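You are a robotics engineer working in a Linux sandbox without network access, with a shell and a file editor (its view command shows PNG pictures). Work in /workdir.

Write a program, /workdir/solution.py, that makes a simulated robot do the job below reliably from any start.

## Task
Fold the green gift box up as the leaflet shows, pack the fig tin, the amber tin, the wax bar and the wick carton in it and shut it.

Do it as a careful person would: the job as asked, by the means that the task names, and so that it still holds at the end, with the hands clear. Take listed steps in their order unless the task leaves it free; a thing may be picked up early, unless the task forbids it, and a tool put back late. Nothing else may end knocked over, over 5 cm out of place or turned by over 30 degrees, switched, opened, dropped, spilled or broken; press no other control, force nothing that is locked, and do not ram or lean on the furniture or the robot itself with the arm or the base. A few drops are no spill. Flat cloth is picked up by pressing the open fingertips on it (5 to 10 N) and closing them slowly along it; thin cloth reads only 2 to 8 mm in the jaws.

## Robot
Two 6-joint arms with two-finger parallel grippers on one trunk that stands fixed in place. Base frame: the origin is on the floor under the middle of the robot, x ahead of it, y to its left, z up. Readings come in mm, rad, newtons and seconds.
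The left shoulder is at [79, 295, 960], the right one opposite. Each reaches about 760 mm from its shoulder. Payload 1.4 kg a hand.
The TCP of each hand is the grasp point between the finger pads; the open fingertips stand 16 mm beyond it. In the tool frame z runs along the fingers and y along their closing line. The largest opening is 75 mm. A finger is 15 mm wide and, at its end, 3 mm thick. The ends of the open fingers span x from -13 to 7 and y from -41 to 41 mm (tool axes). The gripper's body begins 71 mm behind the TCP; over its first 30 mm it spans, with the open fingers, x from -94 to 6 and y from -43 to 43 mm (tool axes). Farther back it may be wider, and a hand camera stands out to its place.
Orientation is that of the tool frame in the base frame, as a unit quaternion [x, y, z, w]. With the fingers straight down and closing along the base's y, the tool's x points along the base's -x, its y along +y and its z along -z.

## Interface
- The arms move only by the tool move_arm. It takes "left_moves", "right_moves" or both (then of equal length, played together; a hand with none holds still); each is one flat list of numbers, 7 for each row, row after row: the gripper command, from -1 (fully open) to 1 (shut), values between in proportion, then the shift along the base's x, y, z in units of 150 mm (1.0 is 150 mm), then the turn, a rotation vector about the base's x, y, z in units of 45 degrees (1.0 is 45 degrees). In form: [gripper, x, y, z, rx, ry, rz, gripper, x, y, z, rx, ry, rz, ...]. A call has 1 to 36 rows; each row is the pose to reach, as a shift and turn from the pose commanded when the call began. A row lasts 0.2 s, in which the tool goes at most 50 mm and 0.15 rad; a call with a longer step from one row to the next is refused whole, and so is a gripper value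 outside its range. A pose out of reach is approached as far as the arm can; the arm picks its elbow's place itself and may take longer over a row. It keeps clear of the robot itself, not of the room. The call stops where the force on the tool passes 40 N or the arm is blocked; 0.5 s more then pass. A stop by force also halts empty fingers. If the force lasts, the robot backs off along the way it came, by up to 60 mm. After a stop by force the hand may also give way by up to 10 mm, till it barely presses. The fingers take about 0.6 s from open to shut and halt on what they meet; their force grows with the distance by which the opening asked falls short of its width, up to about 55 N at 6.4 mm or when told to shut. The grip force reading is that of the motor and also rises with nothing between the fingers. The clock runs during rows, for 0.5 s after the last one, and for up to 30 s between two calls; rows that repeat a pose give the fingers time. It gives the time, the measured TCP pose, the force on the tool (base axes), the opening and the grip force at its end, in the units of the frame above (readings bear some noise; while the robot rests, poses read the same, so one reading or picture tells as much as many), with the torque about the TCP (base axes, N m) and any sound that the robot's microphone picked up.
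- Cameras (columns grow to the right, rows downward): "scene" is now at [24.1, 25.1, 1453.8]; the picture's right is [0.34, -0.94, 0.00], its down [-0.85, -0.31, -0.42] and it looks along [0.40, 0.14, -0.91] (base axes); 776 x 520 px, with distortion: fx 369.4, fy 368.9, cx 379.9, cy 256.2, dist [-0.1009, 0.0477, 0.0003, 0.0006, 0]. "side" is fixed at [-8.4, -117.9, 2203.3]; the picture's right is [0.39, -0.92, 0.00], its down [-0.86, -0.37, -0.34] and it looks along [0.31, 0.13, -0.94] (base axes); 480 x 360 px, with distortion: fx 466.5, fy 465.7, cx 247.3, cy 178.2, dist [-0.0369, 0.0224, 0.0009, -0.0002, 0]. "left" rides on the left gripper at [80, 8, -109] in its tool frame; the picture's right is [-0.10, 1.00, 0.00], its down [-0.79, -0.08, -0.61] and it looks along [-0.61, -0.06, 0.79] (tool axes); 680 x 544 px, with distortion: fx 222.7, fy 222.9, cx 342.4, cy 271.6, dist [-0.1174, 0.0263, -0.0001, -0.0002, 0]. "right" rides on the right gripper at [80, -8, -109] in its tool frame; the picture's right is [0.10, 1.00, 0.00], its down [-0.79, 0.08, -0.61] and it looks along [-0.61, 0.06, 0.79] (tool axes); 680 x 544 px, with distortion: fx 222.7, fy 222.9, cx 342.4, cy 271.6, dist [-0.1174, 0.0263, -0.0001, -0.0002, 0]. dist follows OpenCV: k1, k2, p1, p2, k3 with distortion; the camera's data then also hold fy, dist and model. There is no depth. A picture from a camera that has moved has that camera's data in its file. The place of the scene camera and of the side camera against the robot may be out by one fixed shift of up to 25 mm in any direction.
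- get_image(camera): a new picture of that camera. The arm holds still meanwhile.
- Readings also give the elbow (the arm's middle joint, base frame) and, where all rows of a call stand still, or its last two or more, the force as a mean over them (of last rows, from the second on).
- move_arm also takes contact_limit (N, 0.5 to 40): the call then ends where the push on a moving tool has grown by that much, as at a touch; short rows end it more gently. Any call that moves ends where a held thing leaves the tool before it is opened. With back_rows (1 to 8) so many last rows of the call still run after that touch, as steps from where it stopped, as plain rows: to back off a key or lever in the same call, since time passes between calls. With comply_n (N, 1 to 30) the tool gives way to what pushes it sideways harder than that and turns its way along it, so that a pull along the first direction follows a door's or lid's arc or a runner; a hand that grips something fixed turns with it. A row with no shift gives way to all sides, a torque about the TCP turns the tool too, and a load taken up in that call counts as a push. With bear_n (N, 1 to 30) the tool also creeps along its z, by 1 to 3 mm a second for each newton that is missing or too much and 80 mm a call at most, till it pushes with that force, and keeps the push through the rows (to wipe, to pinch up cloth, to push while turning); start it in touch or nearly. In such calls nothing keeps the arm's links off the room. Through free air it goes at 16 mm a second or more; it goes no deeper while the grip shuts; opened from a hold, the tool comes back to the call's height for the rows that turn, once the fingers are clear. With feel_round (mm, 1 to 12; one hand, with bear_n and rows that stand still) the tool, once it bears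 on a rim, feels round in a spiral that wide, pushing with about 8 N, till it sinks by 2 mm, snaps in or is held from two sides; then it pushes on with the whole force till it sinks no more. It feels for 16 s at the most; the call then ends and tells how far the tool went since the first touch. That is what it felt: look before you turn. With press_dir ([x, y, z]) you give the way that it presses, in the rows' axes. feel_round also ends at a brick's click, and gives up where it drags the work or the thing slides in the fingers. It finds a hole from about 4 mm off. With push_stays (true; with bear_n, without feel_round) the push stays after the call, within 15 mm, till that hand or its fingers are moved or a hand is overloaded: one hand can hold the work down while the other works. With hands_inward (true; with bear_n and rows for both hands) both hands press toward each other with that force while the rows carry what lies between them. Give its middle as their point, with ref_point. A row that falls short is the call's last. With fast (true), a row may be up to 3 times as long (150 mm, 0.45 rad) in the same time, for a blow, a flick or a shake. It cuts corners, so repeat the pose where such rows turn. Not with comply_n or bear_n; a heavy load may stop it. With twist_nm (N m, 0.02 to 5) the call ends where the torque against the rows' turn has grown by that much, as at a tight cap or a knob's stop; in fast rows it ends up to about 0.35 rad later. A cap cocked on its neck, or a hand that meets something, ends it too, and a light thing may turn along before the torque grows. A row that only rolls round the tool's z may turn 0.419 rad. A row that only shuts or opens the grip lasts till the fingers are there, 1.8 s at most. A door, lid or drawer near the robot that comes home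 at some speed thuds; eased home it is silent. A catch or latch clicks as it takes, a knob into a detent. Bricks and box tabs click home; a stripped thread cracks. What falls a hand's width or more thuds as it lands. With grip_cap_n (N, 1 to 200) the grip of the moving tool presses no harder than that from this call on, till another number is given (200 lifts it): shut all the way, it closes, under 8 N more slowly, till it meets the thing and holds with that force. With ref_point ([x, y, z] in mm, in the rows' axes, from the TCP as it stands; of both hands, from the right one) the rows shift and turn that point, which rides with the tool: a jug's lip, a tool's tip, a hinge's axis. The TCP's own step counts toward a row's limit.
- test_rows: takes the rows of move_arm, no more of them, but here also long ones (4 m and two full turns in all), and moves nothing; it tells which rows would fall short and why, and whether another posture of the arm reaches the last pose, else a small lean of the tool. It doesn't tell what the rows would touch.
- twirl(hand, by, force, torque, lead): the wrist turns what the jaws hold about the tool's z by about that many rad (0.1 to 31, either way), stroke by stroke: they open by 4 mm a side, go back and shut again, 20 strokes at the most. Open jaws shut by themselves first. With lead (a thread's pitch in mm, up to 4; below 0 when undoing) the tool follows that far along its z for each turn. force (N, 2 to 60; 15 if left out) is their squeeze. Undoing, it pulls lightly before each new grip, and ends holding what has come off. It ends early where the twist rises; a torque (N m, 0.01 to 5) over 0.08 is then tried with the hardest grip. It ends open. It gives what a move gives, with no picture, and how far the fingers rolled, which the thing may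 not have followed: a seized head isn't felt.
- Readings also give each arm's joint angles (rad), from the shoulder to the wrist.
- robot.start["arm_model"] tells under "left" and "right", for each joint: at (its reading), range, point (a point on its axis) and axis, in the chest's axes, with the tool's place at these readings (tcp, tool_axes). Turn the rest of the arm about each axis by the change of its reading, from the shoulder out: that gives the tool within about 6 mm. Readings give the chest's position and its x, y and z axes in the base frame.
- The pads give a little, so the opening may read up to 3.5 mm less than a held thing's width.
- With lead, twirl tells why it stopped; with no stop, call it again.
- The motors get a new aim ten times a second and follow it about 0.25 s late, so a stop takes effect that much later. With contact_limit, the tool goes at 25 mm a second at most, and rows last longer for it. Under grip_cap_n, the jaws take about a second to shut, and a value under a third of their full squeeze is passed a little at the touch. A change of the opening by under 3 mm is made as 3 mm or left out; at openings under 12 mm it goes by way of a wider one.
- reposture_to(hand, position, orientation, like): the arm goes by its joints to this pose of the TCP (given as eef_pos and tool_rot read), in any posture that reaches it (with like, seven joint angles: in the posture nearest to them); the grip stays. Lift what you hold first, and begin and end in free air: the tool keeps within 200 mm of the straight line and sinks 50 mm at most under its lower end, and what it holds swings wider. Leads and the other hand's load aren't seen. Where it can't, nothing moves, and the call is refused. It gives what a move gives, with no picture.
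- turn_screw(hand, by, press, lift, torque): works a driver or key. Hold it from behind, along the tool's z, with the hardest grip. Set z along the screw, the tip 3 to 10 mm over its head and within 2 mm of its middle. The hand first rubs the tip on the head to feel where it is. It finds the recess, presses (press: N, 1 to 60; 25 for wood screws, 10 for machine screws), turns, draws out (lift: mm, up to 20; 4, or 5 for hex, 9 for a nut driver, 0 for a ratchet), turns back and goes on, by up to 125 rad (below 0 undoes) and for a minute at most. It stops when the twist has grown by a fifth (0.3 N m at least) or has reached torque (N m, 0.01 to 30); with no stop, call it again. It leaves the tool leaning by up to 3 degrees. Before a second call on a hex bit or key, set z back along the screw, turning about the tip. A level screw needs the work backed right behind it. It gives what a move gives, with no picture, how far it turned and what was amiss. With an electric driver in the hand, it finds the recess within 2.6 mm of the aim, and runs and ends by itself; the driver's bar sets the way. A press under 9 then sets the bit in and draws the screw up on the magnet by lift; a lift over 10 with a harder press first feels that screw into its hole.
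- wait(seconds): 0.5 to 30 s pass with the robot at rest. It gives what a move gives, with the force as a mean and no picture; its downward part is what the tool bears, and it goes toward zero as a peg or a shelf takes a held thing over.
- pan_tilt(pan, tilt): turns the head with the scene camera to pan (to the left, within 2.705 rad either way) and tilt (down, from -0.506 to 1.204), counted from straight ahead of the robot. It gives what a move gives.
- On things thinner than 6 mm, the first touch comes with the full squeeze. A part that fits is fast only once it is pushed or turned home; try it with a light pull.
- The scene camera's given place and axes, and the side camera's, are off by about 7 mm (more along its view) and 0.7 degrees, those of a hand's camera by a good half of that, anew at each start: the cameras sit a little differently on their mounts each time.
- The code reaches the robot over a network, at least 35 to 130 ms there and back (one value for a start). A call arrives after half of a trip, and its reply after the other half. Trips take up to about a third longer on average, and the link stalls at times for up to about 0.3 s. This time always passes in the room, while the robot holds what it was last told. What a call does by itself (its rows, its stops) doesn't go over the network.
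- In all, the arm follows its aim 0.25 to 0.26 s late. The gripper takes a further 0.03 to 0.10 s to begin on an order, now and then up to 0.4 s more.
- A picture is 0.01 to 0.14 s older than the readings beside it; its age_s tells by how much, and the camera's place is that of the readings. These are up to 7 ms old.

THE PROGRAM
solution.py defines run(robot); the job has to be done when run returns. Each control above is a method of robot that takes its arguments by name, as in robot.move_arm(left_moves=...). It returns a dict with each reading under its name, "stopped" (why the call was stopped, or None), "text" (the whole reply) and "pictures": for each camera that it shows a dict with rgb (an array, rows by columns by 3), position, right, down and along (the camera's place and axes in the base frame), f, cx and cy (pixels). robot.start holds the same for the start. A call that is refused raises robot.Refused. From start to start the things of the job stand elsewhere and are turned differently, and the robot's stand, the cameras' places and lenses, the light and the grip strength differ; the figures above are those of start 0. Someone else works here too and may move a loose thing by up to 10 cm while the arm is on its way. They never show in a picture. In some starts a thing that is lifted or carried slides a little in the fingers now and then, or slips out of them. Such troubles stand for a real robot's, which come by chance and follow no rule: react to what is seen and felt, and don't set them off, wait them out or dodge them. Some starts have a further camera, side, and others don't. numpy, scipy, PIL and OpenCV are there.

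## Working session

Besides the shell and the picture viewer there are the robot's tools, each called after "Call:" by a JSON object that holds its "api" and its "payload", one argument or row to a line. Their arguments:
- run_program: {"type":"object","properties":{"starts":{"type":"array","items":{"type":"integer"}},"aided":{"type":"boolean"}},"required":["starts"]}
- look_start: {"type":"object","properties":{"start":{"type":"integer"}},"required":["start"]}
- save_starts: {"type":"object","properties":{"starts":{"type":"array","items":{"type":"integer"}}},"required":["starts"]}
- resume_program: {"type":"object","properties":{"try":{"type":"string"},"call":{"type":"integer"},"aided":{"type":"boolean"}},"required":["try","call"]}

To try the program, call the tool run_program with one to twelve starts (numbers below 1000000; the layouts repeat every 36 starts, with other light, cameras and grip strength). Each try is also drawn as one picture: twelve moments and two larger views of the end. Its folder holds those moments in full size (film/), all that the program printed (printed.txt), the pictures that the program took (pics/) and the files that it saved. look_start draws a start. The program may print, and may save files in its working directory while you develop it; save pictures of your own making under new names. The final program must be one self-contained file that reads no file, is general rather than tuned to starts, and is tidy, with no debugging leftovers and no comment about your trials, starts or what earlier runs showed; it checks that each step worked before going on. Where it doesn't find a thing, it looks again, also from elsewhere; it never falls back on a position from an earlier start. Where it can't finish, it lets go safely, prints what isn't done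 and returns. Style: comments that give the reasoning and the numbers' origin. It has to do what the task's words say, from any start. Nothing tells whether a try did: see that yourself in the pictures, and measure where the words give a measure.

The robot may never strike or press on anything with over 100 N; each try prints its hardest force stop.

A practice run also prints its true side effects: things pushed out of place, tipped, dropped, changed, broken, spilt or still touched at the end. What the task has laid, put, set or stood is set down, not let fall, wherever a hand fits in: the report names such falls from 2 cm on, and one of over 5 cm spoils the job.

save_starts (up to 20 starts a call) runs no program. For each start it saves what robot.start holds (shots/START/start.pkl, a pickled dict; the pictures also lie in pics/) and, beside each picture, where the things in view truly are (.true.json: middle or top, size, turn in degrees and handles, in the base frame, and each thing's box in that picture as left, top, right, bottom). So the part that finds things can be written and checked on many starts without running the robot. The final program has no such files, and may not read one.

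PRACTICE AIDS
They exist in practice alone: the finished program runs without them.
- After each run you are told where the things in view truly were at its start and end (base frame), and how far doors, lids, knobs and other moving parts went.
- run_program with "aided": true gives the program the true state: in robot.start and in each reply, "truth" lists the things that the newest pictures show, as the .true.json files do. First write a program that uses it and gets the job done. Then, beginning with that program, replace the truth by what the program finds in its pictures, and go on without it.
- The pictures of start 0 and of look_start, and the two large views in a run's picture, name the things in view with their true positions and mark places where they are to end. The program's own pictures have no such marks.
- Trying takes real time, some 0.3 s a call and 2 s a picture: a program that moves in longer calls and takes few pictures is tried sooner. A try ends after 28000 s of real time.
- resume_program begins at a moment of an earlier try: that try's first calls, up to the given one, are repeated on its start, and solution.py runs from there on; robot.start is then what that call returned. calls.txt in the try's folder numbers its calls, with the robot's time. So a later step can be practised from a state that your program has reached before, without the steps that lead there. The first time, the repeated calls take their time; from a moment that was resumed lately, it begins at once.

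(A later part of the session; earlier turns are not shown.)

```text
truly, parts that move: green gift box right lid wing turns from 90 (shut) to 0 (open) degrees: 0 at the start, 0 to 172 on the way, 93.4 at the end; green gift box right back ear turns from 90 (shut) to 0 (open) degrees: 0 at the start, -21 to 167.5 on the way, 88.3 at the end; green gift box lid turns from 90 (shut) to 0 (open) degrees: -0 at the start, -1.6 to 14.1 on the way, -1.3 at the end; green gift box lid flap turns from 90 (shut) to 0 (open) degrees: -0 at the start, -0 to 107.4 on the way, 54.5 at the end; green gift box back wall turns from 90 (shut) to 0 (open) degrees: 0 at the start, -0.5 to 83.3 on the way, 20.4 at the end; green gift box right side turns from 90 (shut) to 0 (open) degrees: -0 at the start, -0 to 148.1 on the way, 91.5 at the end; green gift box left lid wing turns from 90 (shut) to 0 (open) degrees: 0 at the start, 0 to 172 on the way, 96.2 at the end; green gift box left back ear turns from 90 (shut) to 0 (open) degrees: 0 at the start, -76.4 to 171.4 on the way, 89.7 at the end
put the amber tin aside: the right arm is too short
pack the amber tin: the right hand falls short: the arm would meet the other arm
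pack the amber tin: the right hand falls short: the arm would meet the other arm
pack the amber tin: the right hand falls short: the arm would meet the other arm
pack the amber tin: the right hand falls short: the arm would meet the other arm
pack the amber tin: the right hand falls short: the arm would meet the other arm
pack the amber tin: the right hand falls short: the arm would meet the other arm
pack the amber tin: the right hand falls short: the arm would meet the other arm
pack the amber tin: the right hand falls short: the arm would meet the other arm

start 109: the program ran to its end; ended at 128 s after 71 calls; force stops 0; side effects: none; picture: runs/123_start109/film.png
truly, at the start (base frame, mm): green gift box middle [501.0, 145.0, 741.0], turned 93.0 degrees; fig tin middle [377.0, -121.0, 749.0], turned 73.0 degrees; green gift box inside top [499.0, 145.0, 742.0], turned 93.0 degrees; amber tin middle [640.0, -79.0, 749.0], turned 173.0 degrees; wax bar middle [594.0, 451.0, 749.0], turned 24.0 degrees; wick carton middle [465.0, 368.0, 749.0], turned -61.0 degrees; slat thirty of the second blind middle [262.0, 755.0, 944.0], turned to 0.0 degrees (shut -45.0, open 35.0); slat twenty-nine of the second blind middle [262.0, 755.0, 989.0], turned to 0.0 degrees (shut -45.0, open 35.0); slat thirty-one of the second blind middle [262.0, 755.0, 899.0], turned to 0.0 degrees (shut -45.0, open 35.0); slat twenty-eight of the second blind middle [262.0, 755.0, 1035.0], turned to 0.0 degrees (shut -45.0, open 35.0); slat thirty-two of the second blind middle [262.0, 755.0, 854.0], turned to 0.0 degrees (shut -45.0, open 35.0); slat twenty-seven of the second blind middle [262.0, 755.0, 1080.0], turned to 0.0 degrees (shut -45.0, open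 35.0); slat thirty-three of the second blind middle [262.0, 755.0, 809.0], turned to 0.0 degrees (shut -45.0, open 35.0); slat twenty-six of the second blind middle [262.0, 755.0, 1125.0], turned to 0.0 degrees (shut -45.0, open 35.0); slat thirty-four of the second blind middle [262.0, 755.0, 763.0], turned to 0.0 degrees (shut -45.0, open 35.0); green gift box left lid wing middle [327.0, 36.0, 741.0], turned to 0.0 degrees (shut 90.0, open 0.0)
truly, at the end (base frame, mm): green gift box middle [501.0, 145.0, 741.0], turned 93.0 degrees; fig tin middle [377.0, -121.0, 749.0], turned 73.0 degrees; green gift box inside top [499.0, 145.0, 742.0], turned 93.0 degrees; amber tin middle [640.0, -79.0, 749.0], turned 173.0 degrees; wax bar middle [594.0, 451.0, 749.0], turned 24.0 degrees; wick carton middle [553.0, 339.0, 749.0], turned -59.0 degrees; green gift box right lid wing middle [317.0, 237.0, 741.0], turned to 0.0 degrees (shut 90.0, open 0.0); green gift box right back ear middle [406.0, 251.0, 741.0], turned to 0.0 degrees (shut 90.0, open 0.0); green gift box lid middle [325.0, 137.0, 741.0], turned to -0.0 degrees (shut 90.0, open 0.0); green gift box back wall middle [411.0, 141.0, 741.0], turned to 0.0 degrees (shut 90.0, open 0.0); green gift box right side middle [495.0, 256.0, 741.0], turned to -0.0 degrees (shut 90.0, open 0.0); green gift box lid flap middle [244.0, 133.0, 741.0], turned to -0.0 degrees (shut 90.0, open 0.0); green gift box left lid wing middle [327.0, 36.0, 741.0], turned to 0.0 degrees (shut 90.0, open 0.0); green gift box left back ear middle [417.0, 31.0, 741.0], turned to 0.0 degrees (shut 90.0, open 0.0); green gift box right front ear middle [587.0, 260.0, 741.0], turned to -0.0 degrees (shut 90.0, open 0.0); green gift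 box front wall middle [591.0, 150.0, 741.0], turned to -0.0 degrees (shut 90.0, open 0.0)
truly, parts that move: slat thirty of the second blind turns from -45 (shut) to 35 (open) degrees: 0 at the start, 0 to 0 on the way, 0 at the end; slat twenty-nine of the second blind turns from -45 (shut) to 35 (open) degrees: 0 at the start, 0 to 0 on the way, 0 at the end; slat thirty-one of the second blind turns from -45 (shut) to 35 (open) degrees: 0 at the start, 0 to 0 on the way, 0 at the end; slat twenty-eight of the second blind turns from -45 (shut) to 35 (open) degrees: 0 at the start, 0 to 0 on the way, 0 at the end; slat thirty-two of the second blind turns from -45 (shut) to 35 (open) degrees: 0 at the start, 0 to 0 on the way, 0 at the end; slat twenty-seven of the second blind turns from -45 (shut) to 35 (open) degrees: 0 at the start, 0 to 0 on the way, 0 at the end; slat thirty-three of the second blind turns from -45 (shut) to 35 (open) degrees: 0 at the start, 0 to 0 on the way, 0 at the end; slat twenty-six of the second blind turns from -45 (shut) to 35 (open) degrees: 0 at the start, 0 to 0 on the way, 0 at the end
put the wick carton aside: the wick carton is not where it was
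put the wick carton aside: the wick carton is not where it was
put the wick carton aside: the wick carton is not where it was
put the wick carton aside: the wick carton is not where it was
put the wick carton aside: the wick carton is not where it was
put the wick carton aside: the wick carton is not where it was

start 105: the program ran to its end; ended at 829 s after 422 calls; force stops 0; side effects: none; picture: runs/123_start105/film.png
truly, at the start (base frame, mm): green gift box middle [365.0, 79.0, 741.0], turned -102.0 degrees; fig tin middle [279.0, -136.0, 749.0], turned -155.0 degrees; green gift box inside top [366.0, 79.0, 742.0], turned -102.0 degrees; amber tin middle [416.0, -173.0, 749.0], turned -18.0 degrees; wax bar middle [393.0, 361.0, 749.0], turned -48.0 degrees; wick carton middle [209.0, 342.0, 749.0], turned -98.0 degrees; green gift box right front ear middle [252.0, -10.0, 741.0], turned to -0.0 degrees (shut 90.0, open 0.0); green gift box right side middle [342.0, -29.0, 741.0], turned to -0.0 degrees (shut 90.0, open 0.0); green gift box left front ear middle [298.0, 206.0, 741.0], turned to -0.0 degrees (shut 90.0, open 0.0); green gift box left side middle [388.0, 187.0, 741.0], turned to -0.0 degrees (shut 90.0, open 0.0); green gift box front wall middle [277.0, 97.0, 741.0], turned to -0.0 degrees (shut 90.0, open 0.0); green gift box wall top middle [250.0, 103.0, 741.0], turned to -0.0 degrees (shut 90.0, open 0.0); green gift box inner wall middle [224.0, 109.0, 741.0], turned to -0.0 degrees (shut 90.0, open 0.0); green gift box right back ear middle [430.0, -48.0, 741.0], turned to 0.0 degrees (shut 90.0, open 0.0); green gift box left back ear middle [475.0, 168.0, 741.0], turned to 0.0 degrees (shut 90.0, open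 0.0); green gift box back wall middle [453.0, 60.0, 741.0], turned to -0.0 degrees (shut 90.0, open 0.0)
truly, at the end (base frame, mm): green gift box middle [311.0, 97.0, 741.0], turned -175.0 degrees; fig tin middle [266.0, 114.0, 752.0], turned 170.0 degrees; green gift box inside top [311.0, 96.0, 742.0], turned -175.0 degrees; amber tin middle [271.0, 59.0, 752.0], turned 82.0 degrees; wax bar middle [364.0, 98.0, 751.0], turned -86.0 degrees; wick carton middle [319.0, 98.0, 751.0], turned -85.0 degrees; green gift box wall top middle [305.0, 160.0, 790.0], turned to 85.6 degrees (shut 90.0, open 0.0); green gift box left front ear middle [362.0, 165.0, 766.0], turned to 89.6 degrees (shut 90.0, open 0.0); green gift box front wall middle [305.0, 163.0, 766.0], turned to 89.4 degrees (shut 90.0, open 0.0); green gift box lid flap middle [306.0, 153.0, 770.0], turned to 87.2 degrees (shut 90.0, open 0.0); green gift box inner wall middle [305.0, 157.0, 766.0], turned to 93.5 degrees (shut 90.0, open 0.0); green gift box left lid wing middle [391.0, 101.0, 772.0], turned to 96.9 degrees (shut 90.0, open 0.0); green gift box left side middle [397.0, 105.0, 766.0], turned to 89.6 degrees (shut 90.0, open 0.0); green gift box lid middle [311.0, 91.0, 790.0], turned to 92.5 degrees (shut 90.0, open 0.0); green gift box right front ear middle [248.0, 155.0, 766.0], turned to 89.6 degrees (shut 90.0, open 0.0); green gift box left back ear middle [376.0, 40.0, 766.0], turned to 89.8 degrees (shut 90.0, open 0.0)
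truly, parts that move: green gift box right front ear turns from 90 (shut) to 0 (open) degrees: -0 at the start, -75.2 to 172 on the way, 89.6 at the end; green gift box right side turns from 90 (shut) to 0 (open) degrees: -0 at the start, -0 to 160.9 on the way, 89.6 at the end; green gift box left front ear turns from 90 (shut) to 0 (open) degrees: -0 at the start, -71.2 to 172 on the way, 89.6 at the end; green gift box left side turns from 90 (shut) to 0 (open) degrees: -0 at the start, -0 to 160.1 on the way, 89.6 at the end; green gift box front wall turns from 90 (shut) to 0 (open) degrees: -0 at the start, -0 to 90.6 on the way, 89.4 at the end; green gift box wall top turns from 90 (shut) to 0 (open) degrees: -0 at the start, -0 to 96.2 on the way, 85.6 at the end; green gift box inner wall turns from 90 (shut) to 0 (open) degrees: -0 at the start, -0 to 109.6 on the way, 93.5 at the end; green gift box right back ear turns from 90 (shut) to 0 (open) degrees: 0 at the start, -75.2 to 170.7 on the way, 89.9 at the end
put the amber tin aside: the amber tin is not where it was

start 59: the program ran to its end; ended at 747 s after 390 calls; force stops 0; side effects: none; picture: runs/123_start59/film.png
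truly, at the start (base frame, mm): green gift box middle [373.0, 77.0, 741.0], turned -109.0 degrees; fig tin middle [315.0, -168.0, 749.0], turned 158.0 degrees; green gift box inside top [374.0, 77.0, 742.0], turned -109.0 degrees; amber tin middle [454.0, -184.0, 749.0], turned -106.0 degrees; wax bar middle [316.0, 431.0, 749.0], turned 122.0 degrees; wick carton middle [377.0, 311.0, 749.0], turned 47.0 degrees; green gift box left front ear middle [323.0, 212.0, 741.0], turned to -0.0 degrees (shut 90.0, open 0.0); green gift box right front ear middle [250.0, 4.0, 741.0], turned to -0.0 degrees (shut 90.0, open 0.0); green gift box right side middle [336.0, -27.0, 741.0], turned to -0.0 degrees (shut 90.0, open 0.0); green gift box left side middle [410.0, 182.0, 741.0], turned to -0.0 degrees (shut 90.0, open 0.0); green gift box front wall middle [288.0, 107.0, 741.0], turned to -0.0 degrees (shut 90.0, open 0.0); green gift box wall top middle [263.0, 116.0, 741.0], turned to -0.0 degrees (shut 90.0, open 0.0); green gift box inner wall middle [237.0, 125.0, 741.0], turned to -0.0 degrees (shut 90.0, open 0.0); green gift box right back ear middle [421.0, -56.0, 741.0], turned to 0.0 degrees (shut 90.0, open 0.0); green gift box left back ear middle [494.0, 152.0, 741.0], turned to 0.0 degrees (shut 90.0, open 0.0); green gift box back wall middle [458.0, 47.0, 741.0], turned to -0.0 degrees (shut 90.0, open 0.0)
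truly, at the end (base frame, mm): green gift box middle [343.0, 36.0, 741.0], turned -167.0 degrees; fig tin middle [297.0, 53.0, 752.0], turned 43.0 degrees; green gift box inside top [343.0, 35.0, 742.0], turned -167.0 degrees; amber tin middle [309.0, 0.0, 752.0], turned -117.0 degrees; wax bar middle [390.0, 48.0, 751.0], turned 103.0 degrees; wick carton middle [349.0, 38.0, 751.0], turned -77.0 degrees; green gift box wall top middle [328.0, 98.0, 790.0], turned to 89.0 degrees (shut 90.0, open 0.0); green gift box left front ear middle [384.0, 111.0, 766.0], turned to 89.6 degrees (shut 90.0, open 0.0); green gift box front wall middle [328.0, 101.0, 766.0], turned to 89.4 degrees (shut 90.0, open 0.0); green gift box inner wall middle [329.0, 95.0, 766.0], turned to 90.2 degrees (shut 90.0, open 0.0); green gift box lid flap middle [330.0, 91.0, 768.0], turned to 86.5 degrees (shut 90.0, open 0.0); green gift box left lid wing middle [422.0, 52.0, 771.0], turned to 96.4 degrees (shut 90.0, open 0.0); green gift box left side middle [427.0, 57.0, 766.0], turned to 89.4 degrees (shut 90.0, open 0.0); green gift box lid middle [345.0, 30.0, 789.0], turned to 93.3 degrees (shut 90.0, open 0.0); green gift box right back ear middle [300.0, -38.0, 765.0], turned to 89.7 degrees (shut 90.0, open 0.0); green gift box back wall middle [359.0, -28.0, 766.0], turned to 87.5 degrees (shut 90.0, open 0.0)
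truly, parts that move: green gift box left front ear turns from 90 (shut) to 0 (open) degrees: -0 at the start, -33 to 169.6 on the way, 89.6 at the end; green gift box right front ear turns from 90 (shut) to 0 (open) degrees: -0 at the start, -68.9 to 172 on the way, 89.6 at the end; green gift box right side turns from 90 (shut) to 0 (open) degrees: -0 at the start, -0 to 159.7 on the way, 90.9 at the end; green gift box left side turns from 90 (shut) to 0 (open) degrees: -0 at the start, -0 to 149.6 on the way, 89.4 at the end; green gift box front wall turns from 90 (shut) to 0 (open) degrees: -0 at the start, -0 to 90.6 on the way, 89.4 at the end; green gift box wall top turns from 90 (shut) to 0 (open) degrees: -0 at the start, -0 to 99.1 on the way, 89 at the end; green gift box inner wall turns from 90 (shut) to 0 (open) degrees: -0 at the start, -0 to 100.6 on the way, 90.2 at the end; green gift box right back ear turns from 90 (shut) to 0 (open) degrees: 0 at the start, -68.9 to 170.8 on the way, 89.7 at the end

start 60: the program ran to its end; ended at 791 s after 417 calls; force stops 1, the hardest at 40 N; side effects: none; picture: runs/123_start60/film.png
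truly, at the start (base frame, mm): green gift box middle [437.0, -11.0, 741.0], turned -92.0 degrees; fig tin middle [429.0, -307.0, 749.0], turned 133.0 degrees; green gift box inside top [439.0, -11.0, 742.0], turned -92.0 degrees; amber tin middle [445.0, -209.0, 749.0], turned 79.0 degrees; wax bar middle [291.0, 159.0, 749.0], turned 69.0 degrees; wick carton middle [415.0, 211.0, 749.0], turned -148.0 degrees; slat twenty-nine of the second blind middle [162.0, 655.0, 989.0], turned to 0.0 degrees (shut -45.0, open 35.0); slat twenty-eight of the second blind middle [162.0, 655.0, 1035.0], turned to 0.0 degrees (shut -45.0, open 35.0); slat thirty of the second blind middle [162.0, 655.0, 944.0], turned to 0.0 degrees (shut -45.0, open 35.0); slat twenty-seven of the second blind middle [162.0, 655.0, 1080.0], turned to 0.0 degrees (shut -45.0, open 35.0); green gift box right front ear middle [342.0, -118.0, 741.0], turned to -0.0 degrees (shut 90.0, open 0.0); slat thirty-one of the second blind middle [162.0, 655.0, 899.0], turned to 0.0 degrees (shut -45.0, open 35.0); slat twenty-six of the second blind middle [162.0, 655.0, 1125.0], turned to 0.0 degrees (shut -45.0, open 35.0); green gift box wall top middle [320.0, -7.0, 741.0], turned to -0.0 degrees (shut 90.0, open 0.0); green gift box inner wall middle [293.0, -6.0, 741.0], turned to -0.0 degrees (shut 90.0, open 0.0); green gift box front wall middle [347.0, -8.0, 741.0], turned to -0.0 degrees (shut 90.0, open 0.0)
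truly, at the end (base frame, mm): green gift box middle [362.0, -3.0, 741.0], turned -180.0 degrees; fig tin middle [319.0, 19.0, 752.0], turned -139.0 degrees; green gift box inside top [362.0, -4.0, 742.0], turned -180.0 degrees; amber tin middle [318.0, -36.0, 752.0], turned 87.0 degrees; wax bar middle [412.0, -2.0, 751.0], turned -90.0 degrees; wick carton middle [370.0, -4.0, 751.0], turned 92.0 degrees; green gift box wall top middle [362.0, 60.0, 790.0], turned to 87.4 degrees (shut 90.0, open 0.0); green gift box back wall middle [363.0, -70.0, 766.0], turned to 87.7 degrees (shut 90.0, open 0.0); green gift box front wall middle [362.0, 63.0, 766.0], turned to 89.4 degrees (shut 90.0, open 0.0); green gift box inner wall middle [362.0, 57.0, 766.0], turned to 91.8 degrees (shut 90.0, open 0.0); green gift box lid flap middle [362.0, 53.0, 766.0], turned to 85.9 degrees (shut 90.0, open 0.0); green gift box right back ear middle [303.0, -66.0, 765.0], turned to 90.9 degrees (shut 90.0, open 0.0); green gift box right front ear middle [305.0, 60.0, 766.0], turned to 89.6 degrees (shut 90.0, open 0.0); green gift box left front ear middle [419.0, 60.0, 766.0], turned to 89.6 degrees (shut 90.0, open 0.0); green gift box left back ear middle [422.0, -65.0, 765.0], turned to 90.9 degrees (shut 90.0, open 0.0); green gift box lid middle [362.0, -9.0, 788.0], turned to 93.9 degrees (shut 90.0, open 0.0)
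truly, parts that move: slat twenty-nine of the second blind turns from -45 (shut) to 35 (open) degrees: 0 at the start, 0 to 0 on the way, 0 at the end; slat twenty-eight of the second blind turns from -45 (shut) to 35 (open) degrees: 0 at the start, 0 to 0 on the way, 0 at the end; slat thirty of the second blind turns from -45 (shut) to 35 (open) degrees: 0 at the start, 0 to 0 on the way, 0 at the end; slat twenty-seven of the second blind turns from -45 (shut) to 35 (open) degrees: 0 at the start, 0 to 0 on the way, 0 at the end; green gift box right front ear turns from 90 (shut) to 0 (open) degrees: -0 at the start, -76.1 to 172 on the way, 89.6 at the end; slat thirty-one of the second blind turns from -45 (shut) to 35 (open) degrees: 0 at the start, 0 to 0 on the way, 0 at the end; slat twenty-six of the second blind turns from -45 (shut) to 35 (open) degrees: 0 at the start, 0 to 0 on the way, 0 at the end; green gift box wall top turns from 90 (shut) to 0 (open) degrees: -0 at the start, -0 to 100.1 on the way, 87.4 at the end
fold the right side: stopped in row 4 (right hand): the force on the tool passed its limit at 40 N (the readings are from after the stop); the commanded pose is now the measured one
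pack the amber tin: the amber tin is not where it was

start 61: the program ran to its end; ended at 755 s after 398 calls; force stops 0; side effects: none; picture: runs/123_start61/film.png
truly, at the start (base frame, mm): green gift box middle [491.0, -64.0, 741.0], turned -119.0 degrees; fig tin middle [358.0, -251.0, 749.0], turned 62.0 degrees; green gift box inside top [493.0, -65.0, 742.0], turned -119.0 degrees; amber tin middle [526.0, -277.0, 749.0], turned -72.0 degrees; wax bar middle [401.0, 185.0, 749.0], turned 63.0 degrees; wick carton middle [515.0, 263.0, 749.0], turned 163.0 degrees; green gift box right front ear middle [357.0, -116.0, 741.0], turned to -0.0 degrees (shut 90.0, open 0.0); green gift box right side middle [437.0, -161.0, 741.0], turned to -0.0 degrees (shut 90.0, open 0.0); green gift box inner wall middle [366.0, 6.0, 741.0], turned to -0.0 degrees (shut 90.0, open 0.0); green gift box right back ear middle [515.0, -204.0, 741.0], turned to 0.0 degrees (shut 90.0, open 0.0); green gift box wall top middle [389.0, -7.0, 741.0], turned to -0.0 degrees (shut 90.0, open 0.0); green gift box left front ear middle [465.0, 77.0, 741.0], turned to -0.0 degrees (shut 90.0, open 0.0); green gift box front wall middle [413.0, -20.0, 741.0], turned to -0.0 degrees (shut 90.0, open 0.0); green gift box back wall middle [570.0, -108.0, 741.0], turned to -0.0 degrees (shut 90.0, open 0.0); green gift box right lid wing middle [598.0, -239.0, 741.0], turned to 0.0 degrees (shut 90.0, open 0.0); green gift box left side middle [545.0, 33.0, 741.0], turned to -0.0 degrees (shut 90.0, open 0.0)
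truly, at the end (base frame, mm): green gift box middle [359.0, -8.0, 741.0], turned 179.0 degrees; fig tin middle [315.0, 15.0, 752.0], turned 47.0 degrees; green gift box inside top [359.0, -9.0, 742.0], turned 179.0 degrees; amber tin middle [315.0, -41.0, 752.0], turned -151.0 degrees; wax bar middle [406.0, -6.0, 751.0], turned 89.0 degrees; wick carton middle [363.0, -7.0, 751.0], turned 88.0 degrees; green gift box wall top middle [360.0, 55.0, 790.0], turned to 88.2 degrees (shut 90.0, open 0.0); green gift box back wall middle [359.0, -74.0, 766.0], turned to 87.7 degrees (shut 90.0, open 0.0); green gift box front wall middle [360.0, 58.0, 766.0], turned to 89.4 degrees (shut 90.0, open 0.0); green gift box inner wall middle [360.0, 52.0, 766.0], turned to 91.0 degrees (shut 90.0, open 0.0); green gift box right front ear middle [303.0, 56.0, 766.0], turned to 89.6 degrees (shut 90.0, open 0.0); green gift box lid flap middle [360.0, 48.0, 765.0], turned to 85.3 degrees (shut 90.0, open 0.0); green gift box right back ear middle [299.0, -69.0, 765.0], turned to 90.5 degrees (shut 90.0, open 0.0); green gift box left front ear middle [417.0, 54.0, 766.0], turned to 89.6 degrees (shut 90.0, open 0.0); green gift box left back ear middle [418.0, -71.0, 765.0], turned to 90.3 degrees (shut 90.0, open 0.0); green gift box lid middle [359.0, -14.0, 787.0], turned to 94.5 degrees (shut 90.0, open 0.0)
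truly, parts that move: green gift box right front ear turns from 90 (shut) to 0 (open) degrees: -0 at the start, -74.7 to 171.8 on the way, 89.6 at the end; green gift box right side turns from 90 (shut) to 0 (open) degrees: -0 at the start, -0 to 160.7 on the way, 89.6 at the end; green gift box inner wall turns from 90 (shut) to 0 (open) degrees: -0 at the start, -0 to 100.4 on the way, 91 at the end; green gift box right back ear turns from 90 (shut) to 0 (open) degrees: 0 at the start, -74.6 to 172 on the way, 90.5 at the end; green gift box wall top turns from 90 (shut) to 0 (open) degrees: -0 at the start, -0 to 100.9 on the way, 88.2 at the end; green gift box left front ear turns from 90 (shut) to 0 (open) degrees: -0 at the start, -71.7 to 166.5 on the way, 89.6 at the end; green gift box front wall turns from 90 (shut) to 0 (open) degrees: -0 at the start, -0 to 90.6 on the way, 89.4 at the end; green gift box back wall turns from 90 (shut) to 0 (open) degrees: -0 at the start, -0.4 to 90.6 on the way, 87.7 at the end
pack the amber tin: the amber tin is not where it was

start 62: the program ran to its end; ended at 792 s after 441 calls; force stops 0; side effects: none; picture: runs/123_start62/film.png
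truly, at the start (base frame, mm): green gift box middle [360.0, -46.0, 741.0], turned -103.0 degrees; fig tin middle [319.0, -230.0, 749.0], turned -21.0 degrees; green gift box inside top [361.0, -46.0, 742.0], turned -103.0 degrees; amber tin middle [403.0, -301.0, 749.0], turned -26.0 degrees; wax bar middle [455.0, 212.0, 749.0], turned 172.0 degrees; wick carton middle [325.0, 269.0, 749.0], turned -125.0 degrees; green gift box left front ear middle [296.0, 82.0, 741.0], turned to -0.0 degrees (shut 90.0, open 0.0); green gift box right side middle [334.0, -154.0, 741.0], turned to 0.0 degrees (shut 90.0, open 0.0); green gift box right front ear middle [245.0, -132.0, 741.0], turned to -0.0 degrees (shut 90.0, open 0.0); green gift box left side middle [385.0, 62.0, 741.0], turned to -0.0 degrees (shut 90.0, open 0.0); green gift box front wall middle [272.0, -25.0, 741.0], turned to -0.0 degrees (shut 90.0, open 0.0); green gift box right back ear middle [421.0, -174.0, 741.0], turned to 0.0 degrees (shut 90.0, open 0.0); green gift box wall top middle [246.0, -19.0, 741.0], turned to -0.0 degrees (shut 90.0, open 0.0); green gift box inner wall middle [220.0, -13.0, 741.0], turned to -0.0 degrees (shut 90.0, open 0.0); green gift box left back ear middle [472.0, 41.0, 741.0], turned to 0.0 degrees (shut 90.0, open 0.0); green gift box back wall middle [447.0, -67.0, 741.0], turned to -0.0 degrees (shut 90.0, open 0.0)
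truly, at the end (base frame, mm): green gift box middle [357.0, -16.0, 741.0], turned 180.0 degrees; fig tin middle [316.0, 9.0, 752.0], turned -38.0 degrees; green gift box inside top [357.0, -17.0, 742.0], turned 180.0 degrees; amber tin middle [316.0, -48.0, 752.0], turned -124.0 degrees; wax bar middle [406.0, -16.0, 751.0], turned 90.0 degrees; wick carton middle [362.0, -15.0, 751.0], turned 91.0 degrees; green gift box wall top middle [358.0, 48.0, 790.0], turned to 87.3 degrees (shut 90.0, open 0.0); green gift box front wall middle [358.0, 50.0, 766.0], turned to 89.4 degrees (shut 90.0, open 0.0); green gift box back wall middle [357.0, -82.0, 766.0], turned to 87.8 degrees (shut 90.0, open 0.0); green gift box inner wall middle [358.0, 44.0, 766.0], turned to 91.8 degrees (shut 90.0, open 0.0); green gift box lid flap middle [358.0, 40.0, 766.0], turned to 86.0 degrees (shut 90.0, open 0.0); green gift box left front ear middle [415.0, 47.0, 766.0], turned to 89.6 degrees (shut 90.0, open 0.0); green gift box right front ear middle [301.0, 48.0, 765.0], turned to 89.6 degrees (shut 90.0, open 0.0); green gift box right back ear middle [298.0, -78.0, 765.0], turned to 90.0 degrees (shut 90.0, open 0.0); green gift box left back ear middle [417.0, -77.0, 765.0], turned to 92.2 degrees (shut 90.0, open 0.0); green gift box lid middle [357.0, -22.0, 788.0], turned to 93.9 degrees (shut 90.0, open 0.0)
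truly, parts that move: green gift box left front ear turns from 90 (shut) to 0 (open) degrees: -0 at the start, -37.7 to 172 on the way, 89.6 at the end; green gift box right side turns from 90 (shut) to 0 (open) degrees: 0 at the start, 0 to 161.4 on the way, 90.6 at the end; green gift box right front ear turns from 90 (shut) to 0 (open) degrees: -0 at the start, -76.9 to 172 on the way, 89.6 at the end; green gift box left side turns from 90 (shut) to 0 (open) degrees: -0 at the start, -0 to 150.9 on the way, 89.1 at the end; green gift box front wall turns from 90 (shut) to 0 (open) degrees: -0 at the start, -0.1 to 90.6 on the way, 89.4 at the end; green gift box right back ear turns from 90 (shut) to 0 (open) degrees: 0 at the start, -76.8 to 172 on the way, 90 at the end; green gift box wall top turns from 90 (shut) to 0 (open) degrees: -0 at the start, -0 to 99.7 on the way, 87.3 at the end; green gift box inner wall turns from 90 (shut) to 0 (open) degrees: -0 at the start, -0 to 108 on the way, 91.8 at the end
pack the fig tin: the fig tin is not where it was
pack the fig tin: the fig tin is not where it was
pack the fig tin: the fig tin is not where it was

start 63: the program ran to its end; ended at 779 s after 412 calls; force stops 0; side effects: none; picture: runs/123_start63/film.png
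truly, at the start (base frame, mm): green gift box middle [432.0, 71.0, 741.0], turned -103.0 degrees; fig tin middle [271.0, -103.0, 749.0], turned 102.0 degrees; green gift box inside top [434.0, 71.0, 742.0], turned -103.0 degrees; amber tin middle [440.0, -132.0, 749.0], turned 4.0 degrees; wax bar middle [433.0, 386.0, 749.0], turned -63.0 degrees; wick carton middle [530.0, 305.0, 749.0], turned -27.0 degrees; green gift box left front ear middle [367.0, 199.0, 741.0], turned to -0.0 degrees (shut 90.0, open 0.0); green gift box left side middle [457.0, 179.0, 741.0], turned to -0.0 degrees (shut 90.0, open 0.0); green gift box inner wall middle [292.0, 103.0, 741.0], turned to -0.0 degrees (shut 90.0, open 0.0); green gift box wall top middle [318.0, 97.0, 741.0], turned to -0.0 degrees (shut 90.0, open 0.0); green gift box front wall middle [345.0, 91.0, 741.0], turned to -0.0 degrees (shut 90.0, open 0.0); green gift box left back ear middle [544.0, 159.0, 741.0], turned to 0.0 degrees (shut 90.0, open 0.0); green gift box back wall middle [520.0, 51.0, 741.0], turned to -0.0 degrees (shut 90.0, open 0.0); green gift box right front ear middle [318.0, -16.0, 741.0], turned to -0.0 degrees (shut 90.0, open 0.0); kettle switch middle [508.0, -687.0, 838.0], turned to 0.0 degrees (shut 0.0, open 14.0); kettle lid middle [605.0, -635.0, 1015.0], turned to -0.0 degrees (shut 0.0, open 82.0)
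truly, at the end (base frame, mm): green gift box middle [341.0, 74.0, 741.0], turned -164.0 degrees; fig tin middle [292.0, 85.0, 752.0], turned 132.0 degrees; green gift box inside top [341.0, 72.0, 742.0], turned -164.0 degrees; amber tin middle [308.0, 33.0, 752.0], turned 28.0 degrees; wax bar middle [386.0, 87.0, 751.0], turned -74.0 degrees; wick carton middle [345.0, 75.0, 751.0], turned -73.0 degrees; green gift box wall top middle [323.0, 134.0, 790.0], turned to 89.0 degrees (shut 90.0, open 0.0); green gift box left front ear middle [378.0, 150.0, 766.0], turned to 89.6 degrees (shut 90.0, open 0.0); green gift box front wall middle [322.0, 137.0, 766.0], turned to 89.4 degrees (shut 90.0, open 0.0); green gift box inner wall middle [324.0, 131.0, 766.0], turned to 90.2 degrees (shut 90.0, open 0.0); green gift box lid flap middle [325.0, 127.0, 766.0], turned to 85.6 degrees (shut 90.0, open 0.0); green gift box right front ear middle [268.0, 118.0, 766.0], turned to 89.6 degrees (shut 90.0, open 0.0); green gift box left side middle [424.0, 98.0, 766.0], turned to 89.6 degrees (shut 90.0, open 0.0); green gift box left lid wing middle [419.0, 93.0, 770.0], turned to 95.2 degrees (shut 90.0, open 0.0); green gift box lid middle [342.0, 68.0, 788.0], turned to 94.2 degrees (shut 90.0, open 0.0); green gift box right lid wing middle [264.0, 47.0, 769.0], turned to 94.8 degrees (shut 90.0, open 0.0)
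truly, parts that move: green gift box left front ear turns from 90 (shut) to 0 (open) degrees: -0 at the start, -26.5 to 166.3 on the way, 89.6 at the end; green gift box left side turns from 90 (shut) to 0 (open) degrees: -0 at the start, -0 to 147.3 on the way, 89.6 at the end; green gift box inner wall turns from 90 (shut) to 0 (open) degrees: -0 at the start, -0 to 108.1 on the way, 90.2 at the end; green gift box wall top turns from 90 (shut) to 0 (open) degrees: -0 at the start, -0 to 100.8 on the way, 89 at the end; green gift box front wall turns from 90 (shut) to 0 (open) degrees: -0 at the start, -0 to 90.6 on the way, 89.4 at the end; green gift box left back ear turns from 90 (shut) to 0 (open) degrees: 0 at the start, -26.4 to 168.7 on the way, 89.7 at the end; green gift box back wall turns from 90 (shut) to 0 (open) degrees: -0 at the start, -0.1 to 90.6 on the way, 87.6 at the end; green gift box right front ear turns from 90 (shut) to 0 (open) degrees: -0 at the start, -36.6 to 169.1 on the way, 89.6 at the end

start 64: the program ran to its end; ended at 769 s after 394 calls; force stops 0; side effects: none; picture: runs/123_start64/film.png
truly, at the start (base frame, mm): green gift box middle [339.0, -6.0, 741.0], turned -87.0 degrees; fig tin middle [263.0, -211.0, 749.0], turned -106.0 degrees; green gift box inside top [341.0, -6.0, 742.0], turned -87.0 degrees; amber tin middle [445.0, -319.0, 749.0], turned 116.0 degrees; wax bar middle [510.0, 175.0, 749.0], turned -177.0 degrees; wick carton middle [431.0, 287.0, 749.0], turned 124.0 degrees; green gift box left front ear middle [241.0, 99.0, 741.0], turned to -0.0 degrees (shut 90.0, open 0.0); green gift box right front ear middle [254.0, -122.0, 741.0], turned to -0.0 degrees (shut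 90.0, open 0.0); green gift box right side middle [345.0, -117.0, 741.0], turned to 0.0 degrees (shut 90.0, open 0.0); green gift box left side middle [333.0, 104.0, 741.0], turned to 0.0 degrees (shut 90.0, open 0.0); green gift box front wall middle [249.0, -11.0, 741.0], turned to -0.0 degrees (shut 90.0, open 0.0); green gift box wall top middle [222.0, -13.0, 741.0], turned to -0.0 degrees (shut 90.0, open 0.0); green gift box inner wall middle [196.0, -14.0, 741.0], turned to -0.0 degrees (shut 90.0, open 0.0); green gift box right back ear middle [435.0, -111.0, 741.0], turned to 0.0 degrees (shut 90.0, open 0.0); green gift box left back ear middle [422.0, 109.0, 741.0], turned to 0.0 degrees (shut 90.0, open 0.0); green gift box back wall middle [429.0, -1.0, 741.0], turned to -0.0 degrees (shut 90.0, open 0.0)
truly, at the end (base frame, mm): green gift box middle [366.0, -3.0, 741.0], turned -179.0 degrees; fig tin middle [324.0, 20.0, 752.0], turned 114.0 degrees; green gift box inside top [366.0, -4.0, 742.0], turned -179.0 degrees; amber tin middle [325.0, -36.0, 752.0], turned 133.0 degrees; wax bar middle [414.0, -3.0, 751.0], turned 91.0 degrees; wick carton middle [372.0, -3.0, 751.0], turned 91.0 degrees; green gift box wall top middle [365.0, 61.0, 790.0], turned to 87.9 degrees (shut 90.0, open 0.0); green gift box back wall middle [367.0, -69.0, 766.0], turned to 87.6 degrees (shut 90.0, open 0.0); green gift box front wall middle [365.0, 63.0, 766.0], turned to 89.4 degrees (shut 90.0, open 0.0); green gift box inner wall middle [365.0, 57.0, 766.0], turned to 91.2 degrees (shut 90.0, open 0.0); green gift box right back ear middle [307.0, -66.0, 765.0], turned to 90.1 degrees (shut 90.0, open 0.0); green gift box right front ear middle [308.0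, 60.0, 765.0], turned to 89.6 degrees (shut 90.0, open 0.0); green gift box lid flap middle [365.0, 53.0, 765.0], turned to 85.2 degrees (shut 90.0, open 0.0); green gift box left front ear middle [422.0, 61.0, 766.0], turned to 89.6 degrees (shut 90.0, open 0.0); green gift box left back ear middle [426.0, -65.0, 765.0], turned to 89.8 degrees (shut 90.0, open 0.0); green gift box lid middle [366.0, -9.0, 787.0], turned to 94.5 degrees (shut 90.0, open 0.0)
truly, parts that move: green gift box left front ear turns from 90 (shut) to 0 (open) degrees: -0 at the start, -74.4 to 172 on the way, 89.6 at the end; green gift box right front ear turns from 90 (shut) to 0 (open) degrees: -0 at the start, -73.3 to 172 on the way, 89.6 at the end; green gift box right side turns from 90 (shut) to 0 (open) degrees: 0 at the start, 0 to 160.4 on the way, 90.6 at the end; green gift box left side turns from 90 (shut) to 0 (open) degrees: 0 at the start, 0 to 160.6 on the way, 89.5 at the end; green gift box front wall turns from 90 (shut) to 0 (open) degrees: -0 at the start, -0 to 90.6 on the way, 89.4 at the end; green gift box wall top turns from 90 (shut) to 0 (open) degrees: -0 at the start, -0 to 101 on the way, 87.9 at the end; green gift box inner wall turns from 90 (shut) to 0 (open) degrees: -0 at the start, -0 to 103.4 on the way, 91.2 at the end; green gift box right back ear turns from 90 (shut) to 0 (open) degrees: 0 at the start, -73.2 to 172 on the way, 90.1 at the end

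start 65: the program ran to its end; ended at 788 s after 410 calls; force stops 0; side effects: none; picture: runs/123_start65/film.png
truly, at the start (base frame, mm): green gift box middle [399.0, -73.0, 741.0], turned -107.0 degrees; fig tin middle [516.0, -300.0, 749.0], turned -159.0 degrees; green gift box inside top [401.0, -73.0, 742.0], turned -107.0 degrees; amber tin middle [415.0, -347.0, 749.0], turned -84.0 degrees; wax bar middle [370.0, 173.0, 749.0], turned -36.0 degrees; wick carton middle [437.0, 281.0, 749.0], turned 84.0 degrees; green gift box left front ear middle [343.0, 60.0, 741.0], turned to -0.0 degrees (shut 90.0, open 0.0); green gift box left side middle [431.0, 33.0, 741.0], turned to -0.0 degrees (shut 90.0, open 0.0); green gift box wall top middle [287.0, -39.0, 741.0], turned to -0.0 degrees (shut 90.0, open 0.0); green gift box right side middle [367.0, -178.0, 741.0], turned to -0.0 degrees (shut 90.0, open 0.0); green gift box front wall middle [313.0, -46.0, 741.0], turned to -0.0 degrees (shut 90.0, open 0.0); green gift box inner wall middle [262.0, -31.0, 741.0], turned to -0.0 degrees (shut 90.0, open 0.0); green gift box right front ear middle [279.0, -152.0, 741.0], turned to -0.0 degrees (shut 90.0, open 0.0); green gift box right back ear middle [453.0, -204.0, 741.0], turned to 0.0 degrees (shut 90.0, open 0.0); green gift box left back ear middle [517.0, 7.0, 741.0], turned to 0.0 degrees (shut 90.0, open 0.0); green gift box back wall middle [486.0, -99.0, 741.0], turned to -0.0 degrees (shut 90.0, open 0.0)
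truly, at the end (base frame, mm): green gift box middle [351.0, 22.0, 741.0], turned -178.0 degrees; fig tin middle [307.0, 48.0, 752.0], turned -67.0 degrees; green gift box inside top [351.0, 21.0, 742.0], turned -178.0 degrees; amber tin middle [309.0, -10.0, 752.0], turned -97.0 degrees; wax bar middle [397.0, 25.0, 751.0], turned -89.0 degrees; wick carton middle [356.0, 23.0, 751.0], turned -88.0 degrees; green gift box wall top middle [349.0, 85.0, 790.0], turned to 88.4 degrees (shut 90.0, open 0.0); green gift box front wall middle [349.0, 88.0, 766.0], turned to 89.4 degrees (shut 90.0, open 0.0); green gift box inner wall middle [349.0, 82.0, 766.0], turned to 90.7 degrees (shut 90.0, open 0.0); green gift box left front ear middle [406.0, 87.0, 766.0], turned to 89.6 degrees (shut 90.0, open 0.0); green gift box lid flap middle [349.0, 78.0, 764.0], turned to 85.1 degrees (shut 90.0, open 0.0); green gift box right front ear middle [292.0, 84.0, 766.0], turned to 89.6 degrees (shut 90.0, open 0.0); green gift box back wall middle [353.0, -44.0, 766.0], turned to 88.0 degrees (shut 90.0, open 0.0); green gift box right back ear middle [293.0, -42.0, 766.0], turned to 89.5 degrees (shut 90.0, open 0.0); green gift box left back ear middle [412.0, -38.0, 766.0], turned to 90.3 degrees (shut 90.0, open 0.0); green gift box lid middle [351.0, 16.0, 787.0], turned to 94.7 degrees (shut 90.0, open 0.0)
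truly, parts that move: green gift box left front ear turns from 90 (shut) to 0 (open) degrees: -0 at the start, -72.7 to 172 on the way, 89.6 at the end; green gift box left side turns from 90 (shut) to 0 (open) degrees: -0 at the start, -0 to 160.3 on the way, 89.2 at the end; green gift box wall top turns from 90 (shut) to 0 (open) degrees: -0 at the start, -0 to 100.9 on the way, 88.4 at the end; green gift box right side turns from 90 (shut) to 0 (open) degrees: -0 at the start, -0 to 160.6 on the way, 89.6 at the end; green gift box front wall turns from 90 (shut) to 0 (open) degrees: -0 at the start, -0 to 90.6 on the way, 89.4 at the end; green gift box inner wall turns from 90 (shut) to 0 (open) degrees: -0 at the start, -0 to 102 on the way, 90.7 at the end; green gift box right front ear turns from 90 (shut) to 0 (open) degrees: -0 at the start, -74.5 to 172 on the way, 89.6 at the end; green gift box right back ear turns from 90 (shut) to 0 (open) degrees: 0 at the start, -74.5 to 171.2 on the way, 89.5 at the end
```

```bash
cd /workdir; ./R 123 200 | cut -c1-220
```

```text
== runs/123_start105 END OK
BLOCKED the amber tin is not where it was; TRY pack the wick carton 1 call 355; TRY pack the wick carton 2 call 369; 
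FINAL fw=89 wt=86 iw=94 bw=88 rw=96 lw=97 l=92 f=87 [-21 -43 11] [34 -43 11] [4 53 10] [-0 8 10] calls 422 1445s
== runs/123_start109 END Unfinished could not put the wick carton aside
BLOCKED the wick carton is not where it was; TRY put the wick carton aside 1 call 30; BLOCKED the wick carton is not where it was; TRY put the wick carton aside 2 call 38; BLOCKED the wick carton is n
FINAL lw=0 f=-0 rw=0 l=-0 bw=0 ls=-0 rs=-0 rfe=-0 fw=-0 wt=0 iw=0 lfe=-0 [138 259 8] [-127 231 8] [-109 -301 8] [-62 -191 8] calls 71 231s
== runs/123_start50 END OK
FINAL lw=96 fw=89 bw=88 wt=90 iw=89 l=95 f=85 rw=94 [-24 -41 11] [32 -43 11] [0 47 10] [0 4 10] calls 431 1508s
== runs/123_start58 END OK
BLOCKED the amber tin is not where it was; TRY put the amber tin aside 1 call 52; TRY fold the left back ear 1 call 124; 
FINAL fw=89 wt=88 iw=91 bw=88 lw=96 l=94 rw=94 f=86 [-26 -43 11] [33 -42 11] [-6 51 10] [4 6 10] calls 402 1422s
== runs/123_start59 END OK
FINAL fw=89 wt=89 iw=90 bw=88 rw=94 lw=96 l=93 f=86 [-27 -41 11] [27 -41 11] [-1 48 10] [-1 6 10] calls 390 1353s
== runs/123_start60 END OK
BLOCKED stopped in row 4 (right hand): the force on the tool passed it; TRY fold the right side 1 call 96; TRY pack the fig tin 1 call 322; BLOCKED the amber tin is not where it was; TRY pack the ambe
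FINAL wt=87 iw=92 fw=89 bw=88 lw=96 l=94 rw=94 f=86 [-22 -43 11] [33 -44 11] [-1 50 10] [1 8 10] calls 417 1432s
== runs/123_start61 END OK
BLOCKED the amber tin is not where it was; TRY pack the amber tin 1 call 320; 
FINAL iw=91 wt=88 fw=89 bw=88 rw=93 lw=96 l=94 f=85 [-22 -44 11] [34 -43 11] [-3 47 10] [-1 4 10] calls 398 1392s
== runs/123_start62 END OK
TRY fold the left back ear 1 call 96; BLOCKED the fig tin is not where it was; TRY pack the fig tin 1 call 317; BLOCKED the fig tin is not where it was; TRY pack the fig tin 2 call 325; BLOCKED the fi
FINAL fw=89 wt=87 iw=92 bw=88 lw=94 l=94 rw=93 f=86 [-25 -41 11] [32 -41 11] [-0 49 10] [-1 5 10] calls 441 1456s
== runs/123_start63 END OK
TRY fold the right side 1 call 103; 
FINAL iw=90 wt=89 fw=89 bw=88 lw=95 l=94 rw=95 f=86 [-24 -44 11] [30 -43 11] [-0 47 10] [0 4 10] calls 412 1441s
== runs/123_start64 END OK
TRY pack the fig tin 1 call 306; 
FINAL fw=89 wt=88 iw=91 bw=88 lw=95 l=94 f=85 rw=94 [-24 -42 11] [32 -42 11] [1 48 10] [0 6 10] calls 394 1412s
== runs/123_start65 END OK
FINAL wt=88 fw=89 iw=91 bw=88 lw=95 l=95 rw=94 f=85 [-28 -43 11] [31 -43 11] [-1 46 10] [-1 5 10] calls 410 1442s
== runs/123_start73 END Unfinished could not pack the amber tin
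BLOCKED the right arm is too short; TRY put the amber tin aside 1 call 293; BLOCKED the right hand falls short: the arm would meet the other arm; TRY pack the amber tin 1 call 404; BLOCKED the right h
FINAL rw=93 l=-1 f=54 bw=20 lw=96 fw=89 wt=86 iw=93 [-23 -43 11] [83 134 8] [-417 350 8] [-429 196 8] calls 651 1934s
```

```bash
cd /workdir && grep -E "sight.*wick|TRY|BLOCKED|LIMIT" runs/123_start109/log.txt | cut -c1-130 | head -24; ./U 123_start109 "TRY put the wick carton aside 1" "TRY put the wick carton aside 2" 150; grep -E "sight.*fig|TRY pack the fig" runs/123_start62/log.txt | cut -c1-130
```

```text
   sight 22 wick carton 0.94 [478 355 117] off [3 -2] z 749.0 tilt 0
TRY put the wick carton aside 0 call 22
   sight 24 wick carton 0.97 [567 330 119] off [4 1] z 749.0 tilt 0
   sight 24 wick carton 0.97 [567 330 119] off [4 1] z 749.0 tilt 0
BLOCKED the wick carton is not where it was
   sight 27 wick carton 0.00 
   sight 28 wick carton 0.00 
   sight 29 wick carton 0.00 
   sight 30 wick carton 0.89 [557 300 117] off [-6 -28] z 749.0 tilt 0
TRY put the wick carton aside 1 call 30
   sight 32 wick carton 0.98 [568 329 119] off [6 1] z 749.0 tilt 0
   sight 32 wick carton 0.98 [568 329 119] off [6 1] z 749.0 tilt 0
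BLOCKED the wick carton is not where it was
   sight 35 wick carton 0.00 
   sight 36 wick carton 0.00 
   sight 37 wick carton 0.00 
   sight 38 wick carton 0.89 [558 300 117] off [-5 -28] z 749.0 tilt 0
TRY put the wick carton aside 2 call 38
   sight 40 wick carton 0.98 [569 329 119] off [6 1] z 749.0 tilt 0
   sight 40 wick carton 0.98 [569 329 119] off [6 1] z 749.0 tilt 0
BLOCKED the wick carton is not where it was
   sight 43 wick carton 0.00 
   sight 44 wick carton 0.00 
   sight 45 wick carton 0.00 
TRY put the wick carton aside 1 call 30
31  l [-49 -165 55] is [-51 -164 57] F [-0 1 1] w51.0 g0  
   sight 32 wick carton 0.98 [568 329 119] off [6 1] z 749.0 tilt 0
   sight 32 wick carton 0.98 [568 329 119] off [6 1] z 749.0 tilt 0
BLOCKED the wick carton is not where it was
33  l [-49 -165 55] is [-51 -165 55] F [1 -0 1] w75.0 g0  
34  l [150 -94 114] is [149 -93 114] F [-4 -1 -1] w75.0 g0  
   sight 35 wick carton 0.00 
   sight 36 wick carton 0.00 
   sight 37 wick carton 0.00 
   sight 38 wick carton 0.89 [558 300 117] off [-5 -28] z 749.0 tilt 0
  => put the wick carton aside False | 
TRY put the wick carton aside 2 call 38
   sight 22 fig tin 0.93 [329 -221 158] off [6 -7] z 749.0 tilt 0
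   sight 133 fig tin 0.97 [330 -215 67] off [8 -0] z 749.0 tilt 0
   sight 142 fig tin 0.98 [538 -304 126] off [15 4] z 749.0 tilt 0
TRY pack the fig tin 0 call 309
   sight 311 fig tin 0.93 [560 -328 -0] off [-18 35] z 749.0 tilt 0
   sight 314 fig tin 0.00 
   sight 316 fig tin 0.00 
   sight 317 fig tin 0.81 [593 -345 127] off [4 30] z 749.0 tilt 0
TRY pack the fig tin 1 call 317
   sight 319 fig tin 0.94 [602 -372 8] off [14 3] z 749.0 tilt 0
   sight 322 fig tin 0.00 
   sight 324 fig tin 0.00 
   sight 325 fig tin 0.82 [593 -344 113] off [5 31] z 749.0 tilt 0
TRY pack the fig tin 2 call 325
   sight 327 fig tin 0.94 [602 -372 14] off [14 3] z 749.0 tilt 0
   sight 330 fig tin 0.00 
   sight 332 fig tin 0.00 
   sight 333 fig tin 0.79 [593 -344 122] off [5 31] z 749.0 tilt 0
   sight 334 fig tin 0.00 
   sight 337 fig tin 0.85 [597 -372 10] off [9 3] z 749.0 tilt 0
TRY pack the fig tin 3 call 337
   sight 339 fig tin 0.94 [603 -369 175] off [15 6] z 749.0 tilt 0
   sight 349 fig tin 0.94 [328 25 104] off [-3 4] z 752.0 tilt 0
```

```bash
cd /workdir && grep -E "^(TRY|BLOCKED|END|PLAN)|sight" runs/123_start73/log.txt | cut -c1-130 | sed -n '/TRY fold the flap/,/amber tin 2/p'; ./U 123_start73 "TRY pack the amber tin 0" "TRY pack the amber tin 1" 170 | head -50
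```

```text
TRY fold the flap 0 call 265
TRY put the amber tin aside 0 call 277
   sight 282 amber tin 0.98 [377 -265 55] off [-13 -4] z 749.0 tilt 0
BLOCKED the right arm is too short
   sight 293 amber tin 0.95 [380 -267 38] off [-9 -1] z 749.0 tilt 0
TRY put the amber tin aside 1 call 293
   sight 304 amber tin 0.96 [378 -269 4] off [-12 -3] z 749.0 tilt 0
   sight 313 amber tin 0.89 [581 -120 13] off [-3 -8] z 749.0 tilt 0
TRY crease the left wing 0 call 313
TRY crease the right wing 0 call 336
TRY pack the fig tin 0 call 359
   sight 371 fig tin 0.94 [594 -257 17] off [-12 -9] z 749.0 tilt 0
   sight 381 fig tin 0.94 [363 35 105] off [-5 6] z 752.0 tilt 0
TRY pack the amber tin 0 call 381
   sight 393 amber tin 0.96 [578 -120 27] off [-4 -5] z 749.0 tilt 0
BLOCKED the right hand falls short: the arm would meet the other arm
   sight 402 amber tin 0.93 [578 -121 33] off [-6 -8] z 749.0 tilt 0
   sight 404 amber tin 0.94 [579 -119 171] off [-5 -7] z 749.0 tilt 0
TRY pack the amber tin 1 call 404
   sight 424 amber tin 0.97 [580 -117 25] off [-4 -5] z 749.0 tilt 0
BLOCKED the right hand falls short: the arm would meet the other arm
   sight 437 amber tin 0.96 [578 -118 21] off [-5 -6] z 749.0 tilt 0
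   sight 439 amber tin 0.93 [579 -120 184] off [-4 -8] z 749.0 tilt 0
TRY pack the amber tin 2 call 439
TRY pack the amber tin 0 call 381
382  r [214 -134 171] is [216 -136 168] F [1 2 0] w54.4 g0  
383  l [-63 -0 80] is [-65 -2 79] F [-4 -4 0] w36.0 g0  
   look 384 l  164/210 [-1 1 -0] box [416 21] -71 off [7 -10 -0] -2.2  
385  l [-62 -0 22] is [-62 -0 21] F [0 -0 2] w36.0 g0  
386  l [-62 -0 22] is [-62 -1 19] F [1 1 2] w7.2 g57  
387  l [-63 -0 22] is [-66 -1 21] F [-6 -3 1] w7.2 g57  BOX[412 -62 742 -70 0]
   look 388 s  292/327  box [417 -75] -72 off [5 -13 -1] -1.7  
389  l [-62 0 22] is [-64 2 22] F [2 1 -0] w24.1 g0  
390  l [-106 -0 80] is [-105 2 79] F [5 4 -2] w24.1 g0  
391  l [-303 39 160] is [-305 39 160] F [1 -1 -2] w24.1 g0  
392  r [94 142 55] is [93 138 52] F [0 -6 -0] w71.3 g0  
   sight 393 amber tin 0.96 [578 -120 27] off [-4 -5] z 749.0 tilt 0
394  r [93 139 12] is [93 136 13] F [1 2 0] w71.3 g0  
395  r [93 139 3] is [93 132 -0] F [1 -2 2] w71.3 g0  
396  r [93 139 3] is [94 136 1] F [0 0 2] w48.2 g16  
397  r [-216 33 67] is [-196 33 63] F [6 -8 -1] w48.2 g16 ['right SHORT: row 18 (row 18: the arm would meet the other arm; short by 18.0 mm and 0.0 rad)'] 
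BLOCKED the right hand falls short: the arm would meet the other arm
398  r [93 139 120] is [93 136 118] F [0 -10 -1] w48.2 g16  
400  r [96 139 20] is [97 139 20] F [0 1 -0] w74.9 g0  
401  r [123 -102 160] is [123 -103 159] F [-1 4 -1] w74.9 g0  
   sight 402 amber tin 0.93 [578 -121 33] off [-6 -8] z 749.0 tilt 0
   look 403 s  341/381  box [417 -74] -71 off [5 -11 -0] -1.3  
   sight 404 amber tin 0.94 [579 -119 171] off [-5 -7] z 749.0 tilt 0
  => pack the amber tin False | rw=94 rbe=89 f=55 bw=20 rs=92 lw=96 lbe=90 rfe=90 ls=90 fw=89 wt=86 iw=93 lfe=90
TRY pack the amber tin 1 call 404
```

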